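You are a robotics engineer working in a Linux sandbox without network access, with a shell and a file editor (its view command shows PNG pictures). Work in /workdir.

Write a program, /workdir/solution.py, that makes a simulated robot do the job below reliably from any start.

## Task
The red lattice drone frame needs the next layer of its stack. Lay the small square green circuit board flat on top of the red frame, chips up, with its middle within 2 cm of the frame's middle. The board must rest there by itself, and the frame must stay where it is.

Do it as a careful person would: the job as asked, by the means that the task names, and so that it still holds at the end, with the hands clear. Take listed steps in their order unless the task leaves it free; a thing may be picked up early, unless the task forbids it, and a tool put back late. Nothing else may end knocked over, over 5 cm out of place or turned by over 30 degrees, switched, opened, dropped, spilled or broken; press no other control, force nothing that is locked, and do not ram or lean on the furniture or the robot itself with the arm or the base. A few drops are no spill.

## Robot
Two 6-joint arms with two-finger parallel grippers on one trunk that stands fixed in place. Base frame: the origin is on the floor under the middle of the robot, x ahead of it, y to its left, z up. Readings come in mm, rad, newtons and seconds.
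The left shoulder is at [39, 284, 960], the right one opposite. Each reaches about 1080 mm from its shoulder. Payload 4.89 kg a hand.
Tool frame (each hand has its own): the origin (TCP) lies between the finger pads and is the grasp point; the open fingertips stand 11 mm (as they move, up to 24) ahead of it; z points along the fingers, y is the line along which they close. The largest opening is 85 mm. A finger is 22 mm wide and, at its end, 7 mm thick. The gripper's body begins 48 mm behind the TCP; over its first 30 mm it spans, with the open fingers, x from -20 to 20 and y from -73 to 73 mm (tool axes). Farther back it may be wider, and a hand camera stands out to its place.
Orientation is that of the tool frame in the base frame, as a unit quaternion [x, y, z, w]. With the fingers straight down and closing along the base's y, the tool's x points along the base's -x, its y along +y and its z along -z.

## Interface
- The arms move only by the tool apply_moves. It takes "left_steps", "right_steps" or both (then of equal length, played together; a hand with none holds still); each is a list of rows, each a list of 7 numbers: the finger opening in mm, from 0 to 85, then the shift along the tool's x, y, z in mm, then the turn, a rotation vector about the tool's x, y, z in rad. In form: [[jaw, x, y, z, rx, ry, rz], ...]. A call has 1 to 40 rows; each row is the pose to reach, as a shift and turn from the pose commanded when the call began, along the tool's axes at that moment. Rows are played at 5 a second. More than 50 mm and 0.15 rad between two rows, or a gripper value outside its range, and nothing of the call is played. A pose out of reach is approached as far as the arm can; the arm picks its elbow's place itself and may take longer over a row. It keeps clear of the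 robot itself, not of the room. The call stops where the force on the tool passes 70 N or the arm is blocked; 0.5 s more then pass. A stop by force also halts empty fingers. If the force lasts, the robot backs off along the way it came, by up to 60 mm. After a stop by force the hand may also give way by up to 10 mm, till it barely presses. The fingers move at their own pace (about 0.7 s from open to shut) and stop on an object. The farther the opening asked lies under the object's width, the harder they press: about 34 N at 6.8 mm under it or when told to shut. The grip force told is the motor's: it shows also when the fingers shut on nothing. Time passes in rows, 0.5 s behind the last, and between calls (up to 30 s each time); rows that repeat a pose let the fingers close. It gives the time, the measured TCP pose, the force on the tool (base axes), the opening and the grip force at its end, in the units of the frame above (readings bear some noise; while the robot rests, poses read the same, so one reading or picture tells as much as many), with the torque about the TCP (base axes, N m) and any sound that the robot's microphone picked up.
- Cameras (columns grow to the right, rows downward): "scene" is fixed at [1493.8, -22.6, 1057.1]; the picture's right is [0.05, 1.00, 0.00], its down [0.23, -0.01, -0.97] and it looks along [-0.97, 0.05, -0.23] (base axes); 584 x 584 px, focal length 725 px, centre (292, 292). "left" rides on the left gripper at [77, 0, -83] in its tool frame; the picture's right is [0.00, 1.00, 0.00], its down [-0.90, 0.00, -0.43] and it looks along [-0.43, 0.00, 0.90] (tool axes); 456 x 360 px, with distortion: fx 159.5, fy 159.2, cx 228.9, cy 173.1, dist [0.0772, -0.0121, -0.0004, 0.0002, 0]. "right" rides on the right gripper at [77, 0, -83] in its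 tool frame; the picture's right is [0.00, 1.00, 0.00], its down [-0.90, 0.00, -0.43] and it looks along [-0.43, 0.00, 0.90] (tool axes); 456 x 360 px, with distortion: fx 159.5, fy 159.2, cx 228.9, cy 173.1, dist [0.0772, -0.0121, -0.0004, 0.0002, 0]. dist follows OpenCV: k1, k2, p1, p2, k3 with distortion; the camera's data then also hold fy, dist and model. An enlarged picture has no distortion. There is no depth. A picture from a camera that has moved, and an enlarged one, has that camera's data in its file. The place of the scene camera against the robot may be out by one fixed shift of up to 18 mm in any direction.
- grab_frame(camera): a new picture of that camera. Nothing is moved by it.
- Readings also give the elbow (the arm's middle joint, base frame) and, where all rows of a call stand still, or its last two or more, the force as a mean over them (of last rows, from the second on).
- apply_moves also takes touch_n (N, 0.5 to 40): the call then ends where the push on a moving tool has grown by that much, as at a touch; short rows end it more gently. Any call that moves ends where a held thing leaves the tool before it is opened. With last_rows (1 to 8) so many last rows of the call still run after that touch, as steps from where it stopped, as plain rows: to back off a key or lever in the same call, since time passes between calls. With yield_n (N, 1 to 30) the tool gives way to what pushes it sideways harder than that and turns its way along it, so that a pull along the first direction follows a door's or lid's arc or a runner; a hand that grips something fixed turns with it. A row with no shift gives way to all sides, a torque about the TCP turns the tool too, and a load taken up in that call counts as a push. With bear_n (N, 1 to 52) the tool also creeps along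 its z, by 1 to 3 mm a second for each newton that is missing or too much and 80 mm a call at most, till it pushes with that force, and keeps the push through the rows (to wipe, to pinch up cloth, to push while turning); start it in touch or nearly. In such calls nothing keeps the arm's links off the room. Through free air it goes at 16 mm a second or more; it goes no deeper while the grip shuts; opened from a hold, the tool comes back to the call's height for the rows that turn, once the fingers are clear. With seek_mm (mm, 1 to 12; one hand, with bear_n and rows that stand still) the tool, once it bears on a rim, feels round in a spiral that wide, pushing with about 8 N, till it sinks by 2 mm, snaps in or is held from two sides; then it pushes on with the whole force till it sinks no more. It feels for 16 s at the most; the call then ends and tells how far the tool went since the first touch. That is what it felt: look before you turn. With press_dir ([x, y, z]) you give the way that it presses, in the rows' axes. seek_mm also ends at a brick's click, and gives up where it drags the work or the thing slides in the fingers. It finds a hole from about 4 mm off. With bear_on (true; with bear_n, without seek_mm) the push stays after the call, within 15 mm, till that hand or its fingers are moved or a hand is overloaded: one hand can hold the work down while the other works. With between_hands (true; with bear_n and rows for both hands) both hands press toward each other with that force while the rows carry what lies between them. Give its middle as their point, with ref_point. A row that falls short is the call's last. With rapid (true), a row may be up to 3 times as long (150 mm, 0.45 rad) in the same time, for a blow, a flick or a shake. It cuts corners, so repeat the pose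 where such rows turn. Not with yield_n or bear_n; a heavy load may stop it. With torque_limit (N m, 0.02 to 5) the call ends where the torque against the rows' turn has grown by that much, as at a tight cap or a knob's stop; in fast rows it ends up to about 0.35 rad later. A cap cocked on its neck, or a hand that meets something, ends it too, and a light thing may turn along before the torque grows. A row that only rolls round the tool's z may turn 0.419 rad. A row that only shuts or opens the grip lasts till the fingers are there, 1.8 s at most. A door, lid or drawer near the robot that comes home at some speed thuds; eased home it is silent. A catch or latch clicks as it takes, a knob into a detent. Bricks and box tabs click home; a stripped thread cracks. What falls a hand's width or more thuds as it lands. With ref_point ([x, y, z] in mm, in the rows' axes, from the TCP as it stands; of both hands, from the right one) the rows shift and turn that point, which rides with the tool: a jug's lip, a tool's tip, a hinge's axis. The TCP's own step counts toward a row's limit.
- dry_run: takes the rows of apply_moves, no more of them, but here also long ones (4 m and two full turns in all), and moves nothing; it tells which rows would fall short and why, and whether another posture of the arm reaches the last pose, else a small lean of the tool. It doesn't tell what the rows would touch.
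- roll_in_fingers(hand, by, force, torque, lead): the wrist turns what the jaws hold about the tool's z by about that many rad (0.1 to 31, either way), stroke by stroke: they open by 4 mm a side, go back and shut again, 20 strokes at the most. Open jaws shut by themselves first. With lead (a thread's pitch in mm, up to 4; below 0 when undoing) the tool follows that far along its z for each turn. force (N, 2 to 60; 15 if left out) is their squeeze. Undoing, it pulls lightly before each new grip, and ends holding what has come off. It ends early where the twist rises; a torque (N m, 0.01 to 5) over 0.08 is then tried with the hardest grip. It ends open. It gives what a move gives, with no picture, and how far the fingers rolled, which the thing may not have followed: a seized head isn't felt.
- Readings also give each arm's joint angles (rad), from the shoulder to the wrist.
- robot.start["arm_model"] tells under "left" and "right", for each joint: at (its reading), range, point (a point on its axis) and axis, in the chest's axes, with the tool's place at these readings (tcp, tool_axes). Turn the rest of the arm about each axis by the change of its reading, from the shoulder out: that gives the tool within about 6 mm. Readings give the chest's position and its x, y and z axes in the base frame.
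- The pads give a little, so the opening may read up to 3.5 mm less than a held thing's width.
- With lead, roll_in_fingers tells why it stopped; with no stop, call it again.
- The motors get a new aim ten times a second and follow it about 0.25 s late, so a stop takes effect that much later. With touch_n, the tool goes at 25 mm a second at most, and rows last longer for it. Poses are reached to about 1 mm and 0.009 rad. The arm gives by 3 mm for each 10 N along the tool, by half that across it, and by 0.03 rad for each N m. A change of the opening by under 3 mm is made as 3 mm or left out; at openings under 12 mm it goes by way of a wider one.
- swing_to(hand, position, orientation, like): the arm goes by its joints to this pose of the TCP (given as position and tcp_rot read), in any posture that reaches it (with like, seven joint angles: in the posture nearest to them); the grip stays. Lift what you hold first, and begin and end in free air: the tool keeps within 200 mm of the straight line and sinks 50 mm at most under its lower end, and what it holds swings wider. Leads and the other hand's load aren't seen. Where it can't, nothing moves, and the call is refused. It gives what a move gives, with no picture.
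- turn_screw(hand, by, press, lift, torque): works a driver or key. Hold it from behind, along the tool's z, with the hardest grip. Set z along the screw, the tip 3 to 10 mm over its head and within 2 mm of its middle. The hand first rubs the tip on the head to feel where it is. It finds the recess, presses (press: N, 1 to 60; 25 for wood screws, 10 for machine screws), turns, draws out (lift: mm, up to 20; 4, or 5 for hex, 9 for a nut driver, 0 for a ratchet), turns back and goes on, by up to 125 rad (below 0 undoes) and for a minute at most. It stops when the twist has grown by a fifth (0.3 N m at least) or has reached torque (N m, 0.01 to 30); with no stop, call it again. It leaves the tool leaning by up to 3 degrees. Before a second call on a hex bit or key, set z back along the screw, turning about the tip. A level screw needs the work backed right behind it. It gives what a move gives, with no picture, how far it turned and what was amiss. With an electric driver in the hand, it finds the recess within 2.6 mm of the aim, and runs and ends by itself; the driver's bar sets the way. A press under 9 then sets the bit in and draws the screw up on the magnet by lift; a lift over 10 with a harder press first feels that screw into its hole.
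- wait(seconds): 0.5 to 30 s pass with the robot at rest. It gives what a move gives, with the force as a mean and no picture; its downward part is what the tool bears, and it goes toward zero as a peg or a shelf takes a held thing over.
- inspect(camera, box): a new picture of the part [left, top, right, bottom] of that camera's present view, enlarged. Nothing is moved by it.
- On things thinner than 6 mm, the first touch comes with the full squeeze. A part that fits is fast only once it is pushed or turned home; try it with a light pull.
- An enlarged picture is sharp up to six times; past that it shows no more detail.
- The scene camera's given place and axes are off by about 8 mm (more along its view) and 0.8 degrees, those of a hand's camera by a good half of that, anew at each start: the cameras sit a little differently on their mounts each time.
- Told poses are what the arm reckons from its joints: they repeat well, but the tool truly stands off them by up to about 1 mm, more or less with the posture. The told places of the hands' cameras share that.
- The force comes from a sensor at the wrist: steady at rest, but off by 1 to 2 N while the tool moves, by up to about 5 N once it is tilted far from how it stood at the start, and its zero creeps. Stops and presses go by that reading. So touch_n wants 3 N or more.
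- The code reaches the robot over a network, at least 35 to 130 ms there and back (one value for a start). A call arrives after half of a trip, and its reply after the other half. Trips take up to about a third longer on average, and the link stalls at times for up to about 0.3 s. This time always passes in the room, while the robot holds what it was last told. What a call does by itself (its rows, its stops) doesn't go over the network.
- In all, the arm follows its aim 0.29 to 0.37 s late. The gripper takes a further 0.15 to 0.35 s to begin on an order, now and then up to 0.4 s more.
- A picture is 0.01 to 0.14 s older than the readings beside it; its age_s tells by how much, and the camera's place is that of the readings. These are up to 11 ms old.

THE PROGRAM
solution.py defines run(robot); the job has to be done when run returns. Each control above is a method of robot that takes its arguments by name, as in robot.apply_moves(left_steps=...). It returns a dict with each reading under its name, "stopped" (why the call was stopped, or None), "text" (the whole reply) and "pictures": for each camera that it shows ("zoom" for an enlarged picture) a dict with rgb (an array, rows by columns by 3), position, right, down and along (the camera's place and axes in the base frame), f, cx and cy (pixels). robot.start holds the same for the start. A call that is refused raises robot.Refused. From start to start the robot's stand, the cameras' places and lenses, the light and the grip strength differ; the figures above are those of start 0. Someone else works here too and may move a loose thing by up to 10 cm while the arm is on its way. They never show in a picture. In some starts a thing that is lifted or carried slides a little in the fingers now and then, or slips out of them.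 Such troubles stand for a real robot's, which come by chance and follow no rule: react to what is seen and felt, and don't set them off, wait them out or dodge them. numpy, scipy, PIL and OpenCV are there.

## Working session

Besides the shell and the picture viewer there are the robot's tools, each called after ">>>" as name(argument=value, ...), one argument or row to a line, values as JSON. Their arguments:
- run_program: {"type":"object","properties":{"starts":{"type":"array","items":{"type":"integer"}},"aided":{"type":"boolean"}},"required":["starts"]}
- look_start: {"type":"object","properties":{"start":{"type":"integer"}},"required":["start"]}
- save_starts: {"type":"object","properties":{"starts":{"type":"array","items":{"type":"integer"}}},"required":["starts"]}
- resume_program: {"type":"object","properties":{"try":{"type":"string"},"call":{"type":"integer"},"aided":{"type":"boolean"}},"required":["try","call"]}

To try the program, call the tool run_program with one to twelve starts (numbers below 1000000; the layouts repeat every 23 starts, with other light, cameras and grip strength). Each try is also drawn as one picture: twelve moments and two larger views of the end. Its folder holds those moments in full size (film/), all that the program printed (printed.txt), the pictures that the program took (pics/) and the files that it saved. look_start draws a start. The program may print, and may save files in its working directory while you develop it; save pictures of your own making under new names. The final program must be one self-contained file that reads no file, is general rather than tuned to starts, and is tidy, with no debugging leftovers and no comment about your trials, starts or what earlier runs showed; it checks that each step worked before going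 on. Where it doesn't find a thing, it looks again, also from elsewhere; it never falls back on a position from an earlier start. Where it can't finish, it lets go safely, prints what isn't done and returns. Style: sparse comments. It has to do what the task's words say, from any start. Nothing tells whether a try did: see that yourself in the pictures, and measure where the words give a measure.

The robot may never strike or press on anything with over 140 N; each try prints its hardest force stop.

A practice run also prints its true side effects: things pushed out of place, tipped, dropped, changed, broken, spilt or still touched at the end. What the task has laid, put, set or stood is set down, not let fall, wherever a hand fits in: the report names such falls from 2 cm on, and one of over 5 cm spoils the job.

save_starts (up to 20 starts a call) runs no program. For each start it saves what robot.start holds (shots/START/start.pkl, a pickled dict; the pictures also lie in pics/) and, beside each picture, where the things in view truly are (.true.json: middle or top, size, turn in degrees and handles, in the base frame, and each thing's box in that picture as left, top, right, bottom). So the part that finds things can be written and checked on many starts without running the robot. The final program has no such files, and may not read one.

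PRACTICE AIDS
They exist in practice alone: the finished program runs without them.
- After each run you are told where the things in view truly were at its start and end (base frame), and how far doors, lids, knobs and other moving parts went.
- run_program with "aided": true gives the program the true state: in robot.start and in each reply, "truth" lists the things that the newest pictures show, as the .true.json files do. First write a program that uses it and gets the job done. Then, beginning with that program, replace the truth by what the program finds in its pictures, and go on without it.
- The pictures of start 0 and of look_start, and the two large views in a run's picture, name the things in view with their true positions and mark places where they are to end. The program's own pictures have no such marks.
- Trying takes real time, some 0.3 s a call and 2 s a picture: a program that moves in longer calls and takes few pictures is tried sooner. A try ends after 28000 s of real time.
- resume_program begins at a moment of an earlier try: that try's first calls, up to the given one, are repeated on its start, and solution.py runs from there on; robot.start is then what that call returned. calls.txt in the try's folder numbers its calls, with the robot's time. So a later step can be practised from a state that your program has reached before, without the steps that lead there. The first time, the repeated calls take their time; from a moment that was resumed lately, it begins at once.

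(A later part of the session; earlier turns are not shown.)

>>> run_program(
  starts=[0,15,1,10,12,13],
  aided=true,
)

```text
start 0: the program ran to its end; ended at 50 s after 38 calls; force stops 0; side effects: none; picture: runs/012_start0/film.png
truly, at the start (base frame, mm): speed controller board middle [820.0, -200.0, 753.0], turned 0.0 degrees; red printed frame middle [875.0, 121.0, 769.0], turned 0.0 degrees; hex driver middle [535.0, 221.0, 759.0], turned 92.0 degrees; nut driver middle [500.0, 202.0, 759.0], turned 86.0 degrees; hex driver middle [570.0, 231.0, 759.0], turned 88.0 degrees; black case lid middle [653.0, -191.0, 761.0], turned to 180.0 degrees (shut 0.0, open 180.0); nut tray middle [525.0, 370.0, 758.0], turned 0.0 degrees; black case zip middle [627.0, 21.0, 770.0], slid to 0.0 (shut 0.0, open 98.0); kitchen scale tare button middle [508.0, 453.0, 769.0], slid to -0.0 (shut 0.0, open 2.0); rolled wrist strap middle [702.0, -99.0, 762.0], turned -6.0 degrees; grey case zip middle [782.0, 235.0, 771.0], slid to -0.0 (shut 0.0, open 143.0); black case middle [675.0, -55.0, 766.0], turned -6.0 degrees; failed print middle [771.0, 120.0, 757.0], turned 0.0 degrees; record button middle [735.0, 24.0, 771.0], slid to -0.0 (shut 0.0, open 2.0); action camera middle [732.0, 34.0, 762.0], turned -20.0 degrees; kitchen scale middle [570.0, 495.0, 759.0], turned -90.0 degrees
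truly, at the end (base frame, mm): speed controller board middle [869.0, 123.0, 791.0], turned -44.0 degrees; red printed frame middle [875.0, 121.0, 769.0], turned 0.0 degrees; kitchen scale middle [570.0, 495.0, 759.0], turned -90.0 degrees; nut tray middle [525.0, 370.0, 758.0], turned 0.0 degrees; hex driver middle [570.0, 231.0, 759.0], turned 88.0 degrees; hex driver middle [535.0, 221.0, 759.0], turned 92.0 degrees; nut driver middle [500.0, 202.0, 759.0], turned 86.0 degrees; black case lid middle [653.0, -191.0, 761.0], turned to 180.0 degrees (shut 0.0, open 180.0); rear left ducted propeller middle [847.0, 360.0, 780.0], turned to 0.0 degrees (shut 0.0, open 360.0); grey case zip middle [782.0, 235.0, 771.0], slid to -0.0 (shut 0.0, open 143.0)
truly, parts that move: black case lid turns from 0 (shut) to 180 (open) degrees: 180 at the start, 180 to 180 on the way, 180 at the end; black case zip slides from 0 (shut) to 98 (open) mm: 0 at the start, 0 to 0 on the way, 0 at the end; kitchen scale tare button slides from 0 (shut) to 2 (open) mm: -0 at the start, -0 to -0 on the way, -0 at the end; grey case zip slides from 0 (shut) to 143 (open) mm: -0 at the start, -0 to -0 on the way, -0 at the end; record button slides from 0 (shut) to 2 (open) mm: -0 at the start, -0 to -0 on the way, -0 at the end; rear right ducted propeller turns from 0 (shut) to 360 (open) degrees: 0 at the start, 0 to 0 on the way, 0 at the end; front right ducted propeller turns from 0 (shut) to 360 (open) degrees: 0 at the start, 0 to 0 on the way, 0 at the end; front left yellow propeller turns from 0 (shut) to 360 (open) degrees: 0 at the start, 0 to 0 on the way, 0 at the end
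Done: the board lies on top of the frame.

start 15: the program ran to its end; ended at 47 s after 36 calls; force stops 0; side effects: none; picture: runs/012_start15/film.png
truly, at the start (base frame, mm): speed controller board middle [820.0, -150.0, 753.0], turned 0.0 degrees; red printed frame middle [875.0, 171.0, 769.0], turned 0.0 degrees; hex driver middle [570.0, 281.0, 759.0], turned 88.0 degrees; hex driver middle [535.0, 271.0, 759.0], turned 92.0 degrees; nut driver middle [500.0, 252.0, 759.0], turned 86.0 degrees; black case lid middle [653.0, -141.0, 761.0], turned to 180.0 degrees (shut 0.0, open 180.0); black case zip middle [627.0, 71.0, 770.0], slid to 0.0 (shut 0.0, open 98.0); nut tray middle [525.0, 420.0, 758.0], turned 0.0 degrees; propeller nut middle [907.0, -159.0, 787.0], turned 0.0 degrees; clockwise green propeller middle [917.0, -154.0, 780.0], turned 0.0 degrees; rear right motor middle [907.0, -159.0, 772.0], turned to 0.0 degrees (shut 0.0, open 360.0); grey case zip middle [782.0, 285.0, 771.0], slid to -0.0 (shut 0.0, open 143.0); failed print middle [771.0, 170.0, 757.0], turned 0.0 degrees; action camera middle [732.0, 84.0, 762.0], turned -20.0 degrees; rolled wrist strap middle [702.0, -49.0, 762.0], turned -6.0 degrees; kitchen scale tare button middle [508.0, 503.0, 769.0], slid to -0.0 (shut 0.0, open 2.0)
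truly, at the end (base frame, mm): speed controller board middle [870.0, 173.0, 791.0], turned -45.0 degrees; red printed frame middle [875.0, 171.0, 769.0], turned 0.0 degrees; hex driver middle [570.0, 281.0, 759.0], turned 88.0 degrees; hex driver middle [535.0, 271.0, 759.0], turned 92.0 degrees; nut driver middle [500.0, 252.0, 759.0], turned 86.0 degrees; grey case zip middle [782.0, 285.0, 771.0], slid to -0.0 (shut 0.0, open 143.0); rear left ducted propeller middle [847.0, 410.0, 780.0], turned to 0.0 degrees (shut 0.0, open 360.0); rear right ducted propeller middle [846.0, 331.0, 780.0], turned to 0.0 degrees (shut 0.0, open 360.0); grey case middle [853.0, 378.0, 767.0], turned 1.0 degrees; black case lid middle [653.0, -141.0, 761.0], turned to 180.0 degrees (shut 0.0, open 180.0); ducted mini drone middle [869.0, 370.0, 783.0], turned -1.0 degrees; front left ducted propeller middle [901.0, 409.0, 780.0], turned to 0.0 degrees (shut 0.0, open 360.0); mini drone power button middle [905.0, 370.0, 794.0], slid to -0.0 (shut 0.0, open 2.0); failed print middle [771.0, 170.0, 757.0], turned 0.0 degrees
truly, parts that move: black case lid turns from 0 (shut) to 180 (open) degrees: 180 at the start, 180 to 180 on the way, 180 at the end; black case zip slides from 0 (shut) to 98 (open) mm: 0 at the start, 0 to 0 on the way, 0 at the end; rear right motor turns from 0 (shut) to 360 (open) degrees: 0 at the start, 0 to 0 on the way, 0 at the end; grey case zip slides from 0 (shut) to 143 (open) mm: -0 at the start, -0 to -0 on the way, -0 at the end; kitchen scale tare button slides from 0 (shut) to 2 (open) mm: -0 at the start, -0 to -0 on the way, -0 at the end; rear right ducted propeller turns from 0 (shut) to 360 (open) degrees: 0 at the start, 0 to 0 on the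 way, 0 at the end; rear left ducted propeller turns from 0 (shut) to 360 (open) degrees: 0 at the start, 0 to 0 on the way, 0 at the end; front right ducted propeller turns from 0 (shut) to 360 (open) degrees: 0 at the start, 0 to 0 on the way, 0 at the end
Done: the board lies on top of the frame.

start 1: the program ran to its end; ended at 113 s after 73 calls; force stops 0; side effects: none; picture: runs/012_start1/film.png
truly, at the start (base frame, mm): speed controller board middle [820.0, -100.0, 753.0], turned 0.0 degrees; red printed frame middle [875.0, 221.0, 769.0], turned 0.0 degrees; black case lid middle [653.0, -91.0, 761.0], turned to 180.0 degrees (shut 0.0, open 180.0); hex driver middle [570.0, 331.0, 759.0], turned 88.0 degrees; hex driver middle [535.0, 321.0, 759.0], turned 92.0 degrees; nut driver middle [500.0, 302.0, 759.0], turned 86.0 degrees; rolled wrist strap middle [702.0, 1.0, 762.0], turned -6.0 degrees; black case zip middle [627.0, 121.0, 770.0], slid to 0.0 (shut 0.0, open 98.0); black case middle [675.0, 45.0, 766.0], turned -6.0 degrees; nut tray middle [525.0, 470.0, 758.0], turned 0.0 degrees; lens hood middle [704.0, 54.0, 765.0], turned -6.0 degrees; grey case zip middle [782.0, 335.0, 771.0], slid to -0.0 (shut 0.0, open 143.0); failed print middle [771.0, 220.0, 757.0], turned 0.0 degrees; action camera middle [732.0, 134.0, 762.0], turned -20.0 degrees; olive printed frame middle [824.0, 22.0, 762.0], turned 0.0 degrees; propeller nut middle [907.0, -109.0, 787.0], turned 0.0 degrees
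truly, at the end (base frame, mm): speed controller board middle [867.0, 218.0, 792.0], turned -43.0 degrees; red printed frame middle [874.0, 221.0, 769.0], turned 0.0 degrees; kitchen scale tare button middle [508.0, 553.0, 769.0], slid to -0.0 (shut 0.0, open 2.0); nut tray middle [525.0, 470.0, 758.0], turned 0.0 degrees; kitchen scale middle [570.0, 595.0, 759.0], turned -90.0 degrees; hex driver middle [570.0, 331.0, 759.0], turned 88.0 degrees; hex driver middle [535.0, 321.0, 759.0], turned 92.0 degrees; nut driver middle [500.0, 302.0, 759.0], turned 86.0 degrees; flight battery middle [595.0, 730.0, 765.0], turned 90.0 degrees; flight battery middle [525.0, 750.0, 765.0], turned 90.0 degrees; grey case zip middle [782.0, 335.0, 771.0], slid to -0.0 (shut 0.0, open 143.0); rear left ducted propeller middle [847.0, 460.0, 780.0], turned to 0.0 degrees (shut 0.0, open 360.0); rear right ducted propeller middle [846.0, 381.0, 780.0], turned to 0.0 degrees (shut 0.0, open 360.0); grey case middle [853.0, 428.0, 767.0], turned 1.0 degrees; ducted mini drone middle [869.0, 420.0, 783.0], turned -1.0 degrees; grey case lid middle [851.0, 607.0, 760.0], turned to 180.0 degrees (shut 0.0, open 180.0)
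truly, parts that move: black case lid turns from 0 (shut) to 180 (open) degrees: 180 at the start, 180 to 180 on the way, 180 at the end; black case zip slides from 0 (shut) to 98 (open) mm: 0 at the start, 0 to 0 on the way, 0 at the end; grey case zip slides from 0 (shut) to 143 (open) mm: -0 at the start, -0 to -0 on the way, -0 at the end; kitchen scale tare button slides from 0 (shut) to 2 (open) mm: -0 at the start, -0 to -0 on the way, -0 at the end; rear right ducted propeller turns from 0 (shut) to 360 (open) degrees: 0 at the start, 0 to 0 on the way, 0 at the end; rear left ducted propeller turns from 0 (shut) to 360 (open) degrees: 0 at the start, 0 to 0 on the way, 0 at the end; front right ducted propeller turns from 0 (shut) to 360 (open) degrees: 0 at the start, 0 to 0 on the way, 0 at the end; rear left motor turns from 0 (shut) to 360 (open) degrees: -0 at the start, -0 to -0 on the way, -0 at the end
Setback: the board left the fingers
Setback: the fingers did not close on the board's edges
Setback: the fingers did not close on the board's edges
Setback: no free place on the bench is within reach
Setback: no free place on the bench is within reach
Setback: no free place on the bench is within reach
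Setback: no free place on the bench is within reach
Setback: no free place on the bench is within reach
Setback: no free place on the bench is within reach
Setback: no free place on the bench is within reach
Setback: no free place on the bench is within reach
Setback: no free place on the bench is within reach
Setback: no free place on the bench is within reach
Setback: no free place on the bench is within reach
Setback: no free place on the bench is within reach
Setback: no free place on the bench is within reach
Setback: no free place on the bench is within reach
Setback: no free place on the bench is within reach
Setback: no free place on the bench is within reach
Setback: no free place on the bench is within reach
Setback: no free place on the bench is within reach
Setback: no free place on the bench is within reach
Setback: no free place on the bench is within reach
Setback: no free place on the bench is within reach
Setback: no free place on the bench is within reach
Setback: no free place on the bench is within reach
Setback: no free place on the bench is within reach
Setback: no free place on the bench is within reach
Setback: no free place on the bench is within reach
Setback: no free place on the bench is within reach
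Setback: no free place on the bench is within reach
Not done: the board is not on the frame.

start 10: the program ran to its end; ended at 204 s after 143 calls; force stops 0; side effects: none; picture: runs/012_start10/film.png
truly, at the start (base frame, mm): speed controller board middle [820.0, -100.0, 753.0], turned 0.0 degrees; red printed frame middle [875.0, 221.0, 769.0], turned 0.0 degrees; grey case zip middle [782.0, 335.0, 771.0], slid to -0.0 (shut 0.0, open 143.0); hex driver middle [570.0, 331.0, 759.0], turned 88.0 degrees; black case lid middle [653.0, -91.0, 761.0], turned to 180.0 degrees (shut 0.0, open 180.0); hex driver middle [535.0, 321.0, 759.0], turned 92.0 degrees; rear right ducted propeller middle [846.0, 381.0, 780.0], turned to 0.0 degrees (shut 0.0, open 360.0); failed print middle [771.0, 220.0, 757.0], turned 0.0 degrees; nut driver middle [500.0, 302.0, 759.0], turned 86.0 degrees; rear left ducted propeller middle [847.0, 460.0, 780.0], turned to 0.0 degrees (shut 0.0, open 360.0); black case zip middle [627.0, 121.0, 770.0], slid to 0.0 (shut 0.0, open 98.0); record button middle [735.0, 124.0, 771.0], slid to -0.0 (shut 0.0, open 2.0); ducted mini drone middle [869.0, 420.0, 783.0], turned -1.0 degrees; action camera middle [732.0, 134.0, 762.0], turned -20.0 degrees; nut tray middle [525.0, 470.0, 758.0], turned 0.0 degrees; grey case middle [853.0, 428.0, 767.0], turned 1.0 degrees
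truly, at the end (base frame, mm): speed controller board middle [437.0, 90.0, 752.0], turned 173.0 degrees; red printed frame middle [875.0, 222.0, 769.0], turned 1.0 degrees; nut tray middle [525.0, 470.0, 758.0], turned 0.0 degrees; hex driver middle [570.0, 331.0, 759.0], turned 88.0 degrees; hex driver middle [535.0, 321.0, 759.0], turned 92.0 degrees; nut driver middle [500.0, 302.0, 759.0], turned 86.0 degrees; grey case zip middle [782.0, 335.0, 771.0], slid to -0.0 (shut 0.0, open 143.0); rear right ducted propeller middle [846.0, 381.0, 780.0], turned to 0.0 degrees (shut 0.0, open 360.0)
truly, parts that move: grey case zip slides from 0 (shut) to 143 (open) mm: -0 at the start, -0 to -0 on the way, -0 at the end; black case lid turns from 0 (shut) to 180 (open) degrees: 180 at the start, 180 to 180 on the way, 180 at the end; rear right ducted propeller turns from 0 (shut) to 360 (open) degrees: 0 at the start, 0 to 0 on the way, 0 at the end; rear left ducted propeller turns from 0 (shut) to 360 (open) degrees: 0 at the start, 0 to 0 on the way, 0 at the end; black case zip slides from 0 (shut) to 98 (open) mm: 0 at the start, 0 to 0 on the way, 0 at the end; record button slides from 0 (shut) to 2 (open) mm: -0 at the start, -0 to -0 on the way, -0 at the end; front right ducted propeller turns from 0 (shut) to 360 (open) degrees: 0 at the start, 0 to 0 on the way, 0 at the end; rear left motor turns from 0 (shut) to 360 (open) degrees: -0 at the start, -20.5 to 46.3 on the way, -20.5 at the end
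Setback: the board left the fingers
Setback: a finger met something beside the board
Setback: the board left the fingers
Setback: the board has been moved
Setback: the left hand did not get to its place
Setback: the left hand did not get to its place
Setback: the left hand did not get to its place
Setback: the left hand did not get to its place
Setback: the left hand did not get to its place
Setback: the left hand did not get to its place
Setback: the left hand did not get to its place
Setback: the left hand did not get to its place
Setback: the left hand did not get to its place
Setback: the left hand did not get to its place
Setback: the left hand did not get to its place
Setback: the left hand did not get to its place
Setback: the left hand did not get to its place
Setback: the left hand did not get to its place
Setback: the left hand did not get to its place
Setback: the left hand did not get to its place
Setback: the left hand did not get to its place
Setback: the left hand did not get to its place
Setback: the left hand did not get to its place
Setback: the left hand did not get to its place
Setback: the left hand did not get to its place
Setback: the left hand did not get to its place
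Setback: the left hand did not get to its place
Setback: the left hand did not get to its place
Setback: the left hand did not get to its place
Not done: the board is not on the frame.

start 12: the program ran to its end; ended at 46 s after 36 calls; force stops 0; side effects: none; picture: runs/012_start12/film.png
truly, at the start (base frame, mm): speed controller board middle [820.0, -200.0, 753.0], turned 0.0 degrees; red printed frame middle [875.0, 121.0, 769.0], turned 0.0 degrees; black case lid middle [653.0, -191.0, 761.0], turned to 180.0 degrees (shut 0.0, open 180.0); rolled wrist strap middle [702.0, -99.0, 762.0], turned -6.0 degrees; hex driver middle [570.0, 231.0, 759.0], turned 88.0 degrees; black case middle [675.0, -55.0, 766.0], turned -6.0 degrees; nut tray middle [525.0, 370.0, 758.0], turned 0.0 degrees; hex driver middle [535.0, 221.0, 759.0], turned 92.0 degrees; grey case zip middle [782.0, 235.0, 771.0], slid to -0.0 (shut 0.0, open 143.0); lens hood middle [704.0, -46.0, 765.0], turned -6.0 degrees; nut driver middle [500.0, 202.0, 759.0], turned 86.0 degrees; kitchen scale tare button middle [508.0, 453.0, 769.0], slid to -0.0 (shut 0.0, open 2.0); black case zip middle [627.0, 21.0, 770.0], slid to 0.0 (shut 0.0, open 98.0); kitchen scale middle [570.0, 495.0, 759.0], turned -90.0 degrees; rear right ducted propeller middle [846.0, 281.0, 780.0], turned to 0.0 degrees (shut 0.0, open 360.0); rear left ducted propeller middle [847.0, 360.0, 780.0], turned to 0.0 degrees (shut 0.0, open 360.0)
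truly, at the end (base frame, mm): speed controller board middle [870.0, 123.0, 791.0], turned -45.0 degrees; red printed frame middle [875.0, 121.0, 769.0], turned 0.0 degrees; hex driver middle [570.0, 231.0, 759.0], turned 88.0 degrees; hex driver middle [535.0, 221.0, 759.0], turned 92.0 degrees; nut driver middle [500.0, 202.0, 759.0], turned 86.0 degrees; black case lid middle [653.0, -191.0, 761.0], turned to 180.0 degrees (shut 0.0, open 180.0); rear left ducted propeller middle [847.0, 360.0, 780.0], turned to 0.0 degrees (shut 0.0, open 360.0); grey case zip middle [782.0, 235.0, 771.0], slid to -0.0 (shut 0.0, open 143.0)
truly, parts that move: black case lid turns from 0 (shut) to 180 (open) degrees: 180 at the start, 180 to 180 on the way, 180 at the end; grey case zip slides from 0 (shut) to 143 (open) mm: -0 at the start, -0 to -0 on the way, -0 at the end; kitchen scale tare button slides from 0 (shut) to 2 (open) mm: -0 at the start, -0 to -0 on the way, -0 at the end; black case zip slides from 0 (shut) to 98 (open) mm: 0 at the start, 0 to 0 on the way, 0 at the end; rear right ducted propeller turns from 0 (shut) to 360 (open) degrees: 0 at the start, 0 to 0 on the way, 0 at the end; rear left ducted propeller turns from 0 (shut) to 360 (open) degrees: 0 at the start, 0 to 0 on the way, 0 at the end; mini drone power button slides from 0 (shut) to 2 (open) mm: -0 at the start, -0 to -0 on the way, -0 at the end; front right ducted propeller turns from 0 (shut) to 360 (open) degrees: 0 at the start, 0 to 0 on the way, 0 at the end
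Done: the board lies on top of the frame.

start 13: the program ran to its end; ended at 45 s after 34 calls; force stops 0; side effects: none; picture: runs/012_start13/film.png
truly, at the start (base frame, mm): speed controller board middle [820.0, -100.0, 753.0], turned 0.0 degrees; red printed frame middle [875.0, 221.0, 769.0], turned 0.0 degrees; hex driver middle [570.0, 331.0, 759.0], turned 88.0 degrees; hex driver middle [535.0, 321.0, 759.0], turned 92.0 degrees; nut driver middle [500.0, 302.0, 759.0], turned 86.0 degrees; black case lid middle [653.0, -91.0, 761.0], turned to 180.0 degrees (shut 0.0, open 180.0); nut tray middle [525.0, 470.0, 758.0], turned 0.0 degrees; black case zip middle [627.0, 121.0, 770.0], slid to 0.0 (shut 0.0, open 98.0); grey case zip middle [782.0, 335.0, 771.0], slid to -0.0 (shut 0.0, open 143.0); rolled wrist strap middle [702.0, 1.0, 762.0], turned -6.0 degrees; failed print middle [771.0, 220.0, 757.0], turned 0.0 degrees; black case middle [675.0, 45.0, 766.0], turned -6.0 degrees; kitchen scale tare button middle [508.0, 553.0, 769.0], slid to -0.0 (shut 0.0, open 2.0); record button middle [735.0, 124.0, 771.0], slid to -0.0 (shut 0.0, open 2.0); action camera middle [732.0, 134.0, 762.0], turned -20.0 degrees; lens hood middle [704.0, 54.0, 765.0], turned -6.0 degrees
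truly, at the end (base frame, mm): speed controller board middle [870.0, 222.0, 791.0], turned -44.0 degrees; red printed frame middle [875.0, 221.0, 769.0], turned 0.0 degrees; hex driver middle [570.0, 331.0, 759.0], turned 88.0 degrees; hex driver middle [535.0, 321.0, 759.0], turned 92.0 degrees; nut driver middle [500.0, 302.0, 759.0], turned 86.0 degrees; grey case zip middle [782.0, 335.0, 771.0], slid to -0.0 (shut 0.0, open 143.0); rear left ducted propeller middle [847.0, 460.0, 780.0], turned to 0.0 degrees (shut 0.0, open 360.0); rear right ducted propeller middle [846.0, 381.0, 780.0], turned to 0.0 degrees (shut 0.0, open 360.0); grey case middle [853.0, 428.0, 767.0], turned 1.0 degrees; ducted mini drone middle [869.0, 420.0, 783.0], turned -1.0 degrees
truly, parts that move: black case lid turns from 0 (shut) to 180 (open) degrees: 180 at the start, 180 to 180 on the way, 180 at the end; black case zip slides from 0 (shut) to 98 (open) mm: 0 at the start, 0 to 0 on the way, 0 at the end; grey case zip slides from 0 (shut) to 143 (open) mm: -0 at the start, -0 to -0 on the way, -0 at the end; kitchen scale tare button slides from 0 (shut) to 2 (open) mm: -0 at the start, -0 to -0 on the way, -0 at the end; record button slides from 0 (shut) to 2 (open) mm: -0 at the start, -0 to -0 on the way, -0 at the end; rear right ducted propeller turns from 0 (shut) to 360 (open) degrees: 0 at the start, 0 to 0 on the way, 0 at the end; front right ducted propeller turns from 0 (shut) to 360 (open) degrees: 0 at the start, 0 to 0 on the way, 0 at the end; rear left ducted propeller turns from 0 (shut) to 360 (open) degrees: 0 at the start, 0 to 0 on the way, 0 at the end
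Done: the board lies on top of the frame.
```

```bash
cd /workdir && ls && wc -l vision.py main.py dev.py && cat vision.py
```

```text
carve.py
dev.py
dev_solution_v1.py
ex1.py
ex2.py
exp.py
fit.py
lib.py
lst.py
main.py
main_v1.py
mont.py
my
pics
runs
shots
showhull.py
solution.py
start0
t1.py
t2.py
vision.py
  290 vision.py
  529 main.py
   61 dev.py
  880 total
"""Lay the green circuit board, chips up, on the top rails of the red drone frame."""
from dataclasses import dataclass
from itertools import product

import cv2
import numpy as np
from scipy import ndimage
from scipy.optimize import least_squares
from scipy.spatial.transform import Rotation as Rot

UP = np.array([0.0, 0.0, 1.0])

# The board, in mm; its origin is the middle of its underside.
BOARD_SIDE = 42.0
BOARD_THICK = 3.0
CHIP_CENTRES = [(x, y) for x in (-12, -4, 4, 12) for y in (-12, 12)]
CHIP_HALF = (2.5, 3.0)
BOARD_CORNERS = np.array([(x, y, 0.0) for x in (-21, 21) for y in (-21, 21)])
BOARD_FACE = np.array([(x, y, BOARD_THICK) for x in range(-18, 19, 3) for y in range(-18, 19, 3)])

# The part of the bench plane on which free places are looked for.
GRID_STEP = 5.0
BENCH_GRID = np.stack(np.mgrid[250:1100:GRID_STEP, -550:550:GRID_STEP, 0:1], axis=-1)[:, :, 0]

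# Centre lines of the frame's main tubes; its origin is on the bench under its middle.
FRAME_TUBES = [
    [(-24, -78, 18), (-23, -69, 28), (-23.2, -57, 33), (-24.4, -37, 36.3), (-24.5, -14, 37.6),
     (-23.8, 4, 37.5), (-20.8, 25, 36.6), (-15.5, 55, 34), (-8.8, 84, 31.7)],
    [(7.4, -77.5, 17), (8, -67.5, 27), (7.5, -57, 32), (8, -37, 36), (12, -14, 37.6),
     (13.5, 4, 37.5), (14.4, 25, 36), (13.8, 54.5, 34), (14.3, 84, 31.2)],
    [(-45.4, 3, 24.5), (-34.6, -6.7, 33), (-23.4, -15.7, 37.5), (-13, -20, 38), (-4, -20.7, 38.4),
     (5, -19, 38), (13, -13, 37.5), (24, -6, 31.5), (37, 2.8, 23.5)],
    [(-19, 25.5, 36.4), (-2.4, 26.2, 36.6), (14.4, 24.6, 36)],
    [(-21.3, -58.5, 33), (7.3, -58.4, 32.5)],
    [(-22.4, -77, 17), (7.3, -78.5, 17)],
    [(-8, 76.5, 32.3), (14.5, 76.5, 32)],
    [(-48, 5, 20), (-62, -17.6, 11.4), (-78.6, -38.2, 2.8), (-77, -45.5, 3), (-54, -44.8, 4), (-28.7, -42.5, 11.5)],
    [(-48, 5, 20), (-51.2, 24, 16.8), (-56.3, 42.8, 8.7), (-66.3, 61.3, 2.7), (-70.7, 71.5, 3),
     (-63.6, 76.5, 2), (-44.7, 70.6, 9.2), (-28, 60.5, 17.3)],
    [(38, 3.5, 23), (54.2, -16, 11), (71.2, -38.7, 1.5), (69, -48, 2), (47.3, -45.4, 2), (30.5, -43.8, 11.5)],
    [(38, 3.5, 23), (48.8, 24, 14.8), (61, 47.8, 5.7), (79, 71.7, 1.5), (75, 78, 2), (53, 72, 8.4),
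     (32.5, 61.3, 16.7)],
]
TUBE_RADIUS = 2.1
FRAME_SPAN = 190.0
# Middle of the window that the rails, the arch and the crossbar enclose.
SEAT = np.array([-5.0, 3.0, 40.0])


@dataclass
class Pose:
    p: np.ndarray
    R: np.ndarray

    def __matmul__(self, other):
        return Pose(self.p + self.R @ other.p, self.R @ other.R)

    def inv(self):
        return Pose(-self.R.T @ self.p, self.R.T)

    def apply(self, points):
        return np.asarray(points, float) @ self.R.T + self.p

    def shifted(self, by):
        return Pose(self.p + by, self.R)

    @property
    def yaw(self):
        return np.arctan2(self.R[1, 0], self.R[0, 0])

    @property
    def tilt(self):
        return np.arccos(np.clip(self.R[2, 2], -1, 1))


def about_z(angle):
    return Rot.from_euler("z", angle).as_matrix()


def about_y(angle):
    return Rot.from_euler("y", angle).as_matrix()


def unit(vector):
    return vector / np.linalg.norm(vector)


def wrap(angle):
    return (angle + np.pi) % (2 * np.pi) - np.pi


def flat_distance(a, b):
    return float(np.linalg.norm((np.asarray(a) - b)[:2]))


def alike(a, b, distance, angle):
    return np.linalg.norm(a.p - b.p) < distance and Rot.from_matrix(a.R.T @ b.R).magnitude() < angle


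def same_grasp(a, b):
    return np.linalg.norm(a.p - b.p) < 6 and abs(a.R[:, 1] @ b.R[:, 1]) > 0.98


class View:
    """A picture with its camera."""

    def __init__(self, pic):
        self.rgb = np.asarray(pic["rgb"], np.uint8)
        self.origin = np.array(pic["position"], float)
        u, _, vt = np.linalg.svd(np.array([pic["right"], pic["down"], pic["along"]], float).T)
        self.axes = u @ vt
        self.f = float(pic["f"])
        self.K = np.array([[self.f, 0, pic["cx"] - 0.5], [0, pic.get("fy", self.f), pic["cy"] - 0.5], [0, 0, 1]])
        self.dist = np.array(pic.get("dist", np.zeros(5)), float)
        self.size = np.array(self.rgb.shape[1::-1])

    def depth(self, points):
        return (np.asarray(points) - self.origin) @ self.axes[:, 2]

    def project(self, points):
        q = (np.asarray(points, float) - self.origin) @ self.axes
        xy = np.clip(q[..., :2] / np.maximum(q[..., 2:], 1e-3), -2, 2)
        r2 = (xy ** 2).sum(-1, keepdims=True)
        return xy * (1 + self.dist[0] * r2 + self.dist[1] * r2 ** 2) * np.diag(self.K)[:2] + self.K[:2, 2]

    def rays(self, pixels):
        xy = cv2.undistortPoints(np.asarray(pixels, float).reshape(-1, 1, 2), self.K, self.dist)[:, 0]
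        return np.c_[xy, np.ones(len(xy))] @ self.axes.T

    def on_plane(self, pixels, z):
        d = self.rays(pixels)
        return self.origin + d * ((z - self.origin[2]) / np.minimum(d[:, 2:], -1e-3))

    def sample(self, image, points, outside=0.0):
        uv = self.project(points)
        return ndimage.map_coordinates(image, [uv[..., 1], uv[..., 0]], order=1, cval=outside)

    def channels(self):
        return cv2.GaussianBlur(self.rgb.astype(np.float32), (0, 0), 0.7).transpose(2, 0, 1)


def green_mask(view):
    r, g, b = view.channels()
    return (g - r > 0.07 * g + 2) & (g - b > 0.1 * g + 2) & (g - r > 0.42 * (g - b)) & (g - b > 0.45 * (g - r))


def red_mask(view):
    r, g, b = view.channels()
    return (r - g > 0.33 * r + 8) & (g - b < 0.33 * (r - b)) & (r > b)


def signed_distance(mask):
    inside, outside = ndimage.distance_transform_edt(mask), ndimage.distance_transform_edt(~mask)
    return ndimage.gaussian_filter(np.where(mask, 0.5 - inside, outside - 0.5), 0.7)


def blobs(mask, least, join=3):
    """Pixel lists of the mask's connected parts, largest first."""
    closed = cv2.morphologyEx(mask.astype(np.uint8), cv2.MORPH_CLOSE, np.ones((join, join), np.uint8))
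    _, labels, stats, _ = cv2.connectedComponentsWithStats(closed)
    order = [i for i in 1 + np.argsort(-stats[1:, 4])[:12] if stats[i, 4] >= least]
    return [np.argwhere(labels == i)[:, ::-1].astype(np.float32) for i in order]


def diameter(points):
    hull = cv2.convexHull(np.ascontiguousarray(points[:, :2], np.float32))[:, 0]
    return float(np.linalg.norm(hull[:, None] - hull, axis=2).max())


def rectangle(centre, half, offsets, z):
    """Points on a rectangle's sides, with their outward normals."""
    normals = np.repeat([(1, 0), (0, 1), (-1, 0), (0, -1)], len(offsets), axis=0)
    along = normals[:, ::-1] * np.tile(offsets, 4)[:, None]
    return np.c_[centre + (normals + along) * half, np.full(len(normals), z)], np.c_[normals, np.zeros(len(normals))]


RIM, RIM_NORMALS = rectangle((0, 0), BOARD_SIDE / 2, np.linspace(-0.82, 0.82, 14), BOARD_THICK)
CHIP_EDGES = np.vstack([rectangle(c, CHIP_HALF, [-0.4, 0.4], BOARD_THICK + 0.6)[0] for c in CHIP_CENTRES])
CHIP_TOPS = np.array([(x, y, BOARD_THICK + 1.2) for x, y in CHIP_CENTRES])
FRAME_POINTS = np.vstack([np.linspace(a, b, int(np.linalg.norm(np.subtract(a, b)) / 4) + 1, endpoint=False)
                          for tube in FRAME_TUBES for a, b in zip(tube, tube[1:])])


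def fit_board(view, near):
    """Pose of the board's visible face (z out of it) and whether that face bears the chips, or None."""
    mask = green_mask(view)
    scale = view.depth(near) / view.f
    found = blobs(mask, 0.15 * (BOARD_SIDE / scale) ** 2, join=5)
    if not found:
        return None
    field = signed_distance(mask)
    hull = cv2.convexHull(found[0])

    def pose_of(x, start):
        return Pose(start.p + x[:3], Rot.from_rotvec(x[3:] / 30).as_matrix() @ start.R)

    def misfit(pose, chips):
        eye = pose.inv().apply(view.origin)
        side_shows = ((eye - RIM) * RIM_NORMALS).sum(1) > 0
        points = RIM - np.outer(side_shows, UP) * BOARD_THICK
        points = pose.apply(np.vstack([points, CHIP_EDGES]) if chips else points)
        return view.sample(field, points, 20.0) * view.depth(pose.p) / view.f

    def refine(start, chips):
        fit = least_squares(lambda x: misfit(pose_of(x, start), chips), np.zeros(6), loss="soft_l1", f_scale=0.5,
                            max_nfev=25)
        fit = least_squares(lambda x: misfit(pose_of(x, start), chips), fit.x, loss="cauchy", f_scale=0.3,
                            max_nfev=25)
        return np.minimum(np.abs(fit.fun), 1.0).mean(), pose_of(fit.x, start)

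    starts = list(board_guesses(view, hull, near))
    turned = [s @ Pose(np.zeros(3), about_z(np.pi / 2)) for s in starts]
    error, pose = min((refine(s, True) for s in starts + turned), key=lambda fit: fit[0])
    if error < 0.45 and (view.sample(field, pose.apply(CHIP_TOPS)) > 0).sum() >= 6:
        return pose, True, error
    error, pose = min((refine(s, False) for s in starts), key=lambda fit: fit[0])
    if error < 0.35 and (view.sample(field, pose.apply(CHIP_TOPS), 1.0) < 0).sum() >= 7:
        return pose, False, error
    return None


def board_guesses(view, hull, near):
    """First guesses from the outline: lying level, and the two poses that fit its corners."""
    centre, sides, angle = cv2.minAreaRect(view.on_plane(hull, near[2])[:, :2].astype(np.float32))
    top = view.origin + (np.r_[centre, near[2]] - view.origin) * (BOARD_SIDE + 0.5) / max(np.mean(sides), 1.0)
    yield Pose(top - BOARD_THICK * UP, about_z(np.radians(angle)))
    if len(hull) < 5:
        return
    corners = cv2.approxPolyN(hull, 4).reshape(-1, 2).astype(float)
    square = np.array([(-1, 1, 0), (1, 1, 0), (1, -1, 0), (-1, -1, 0)]) * BOARD_SIDE / 2
    if len(corners) == 4:
        _, turns, shifts, _ = cv2.solvePnPGeneric(square, corners, view.K, view.dist, flags=cv2.SOLVEPNP_IPPE)
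        for turn, shift in zip(turns, shifts):
            if np.isfinite(turn).all() and np.isfinite(shift).all():
                pose = Pose(view.origin, view.axes) @ Pose(shift[:, 0], Rot.from_rotvec(turn[:, 0]).as_matrix())
                if pose.R[:, 2] @ (view.origin - pose.p) < 0:
                    pose.R = pose.R * [1, -1, -1]
                yield pose.shifted(-BOARD_THICK * pose.R[:, 2])


def board_sightings(view, bench):
    """Places on the bench where the picture shows a green patch of about the board's size."""
    for blob in blobs(green_mask(view), 8):
        place = view.on_plane(blob.mean(0), bench + BOARD_THICK)[0]
        size = diameter(view.rays(blob) @ view.axes) * view.depth(place)
        if 18 < size < 85 and np.linalg.norm(place - view.origin) < 3000:
            yield place


def frame_sightings(view):
    """Rough places of large, open red shapes, ranged by their apparent size."""
    for blob in blobs(red_mask(view), 150):
        hull = cv2.convexHull(blob)
        if len(blob) < 0.85 * cv2.contourArea(hull):
            rays = view.rays(hull)
            depth = FRAME_SPAN / diameter(rays @ view.axes)
            yield view.origin + (rays.min(0) + rays.max(0)) / 2 * depth - 12 * UP


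def fit_frame(view, near, reach, keep_height):
    """Pose of the frame within reach of near, or None. What the hand and the board hide is left out."""
    red = red_mask(view)
    r, g, b = view.channels()
    bench = (r > g - 5) & (r > 0.4 * np.percentile(r, 85)) & ((r - b > 0.3 * r) | (r > 200))
    hidden = cv2.morphologyEx((~red & ~bench).astype(np.uint8), cv2.MORPH_OPEN, np.ones((5, 5), np.uint8))
    hidden = cv2.dilate(hidden, np.ones((5, 5), np.uint8)).astype(np.float32)
    scale = view.depth(near) / view.f
    field = signed_distance(red) * scale
    rough = np.where(hidden > 0, 2.0, np.clip(field + 1, 0, 6))
    steps = np.arange(-reach, reach + 1, 4.0)
    shifts = near + np.array([(x, y, 0) for x in steps for y in steps])
    yaws = np.radians(np.arange(0, 360, 5))
    costs = np.array([view.sample(rough, shifts[:, None] + FRAME_POINTS[::3] @ about_z(a).T, 3.0).mean(1) for a in yaws])

    def points(x):
        return FRAME_POINTS @ about_z(x[3] / 60).T + x[:3]

    def refine(x):
        for loss in ("soft_l1", "cauchy"):
            seen = view.sample(hidden, points(x), 1.0) < 0.5
            x = least_squares(lambda y: np.r_[np.maximum(view.sample(field, points(y)[seen]) + TUBE_RADIUS, 0),
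                                              (y[2] - near[2]) * (0.5 if keep_height else 0.02)],
                              x, loss=loss, x_scale=1.0, max_nfev=30).x
        seen = view.sample(hidden, points(x), 1.0) < 0.5
        on_red = view.sample(field, points(x)[seen]) < -0.3
        return on_red.sum() - 3 * (~on_red).sum(), on_red.sum() / max(seen.sum(), 1), seen.mean(), x

    best = np.argsort(costs.min(1))[:6]
    _, share, seen, x = max((refine(np.r_[shifts[costs[i].argmin()], 60 * yaws[i]]) for i in best), key=lambda f: f[0])
    return Pose(x[:3], about_z(x[3] / 60)) if share > 0.85 and seen > 0.3 else None
```

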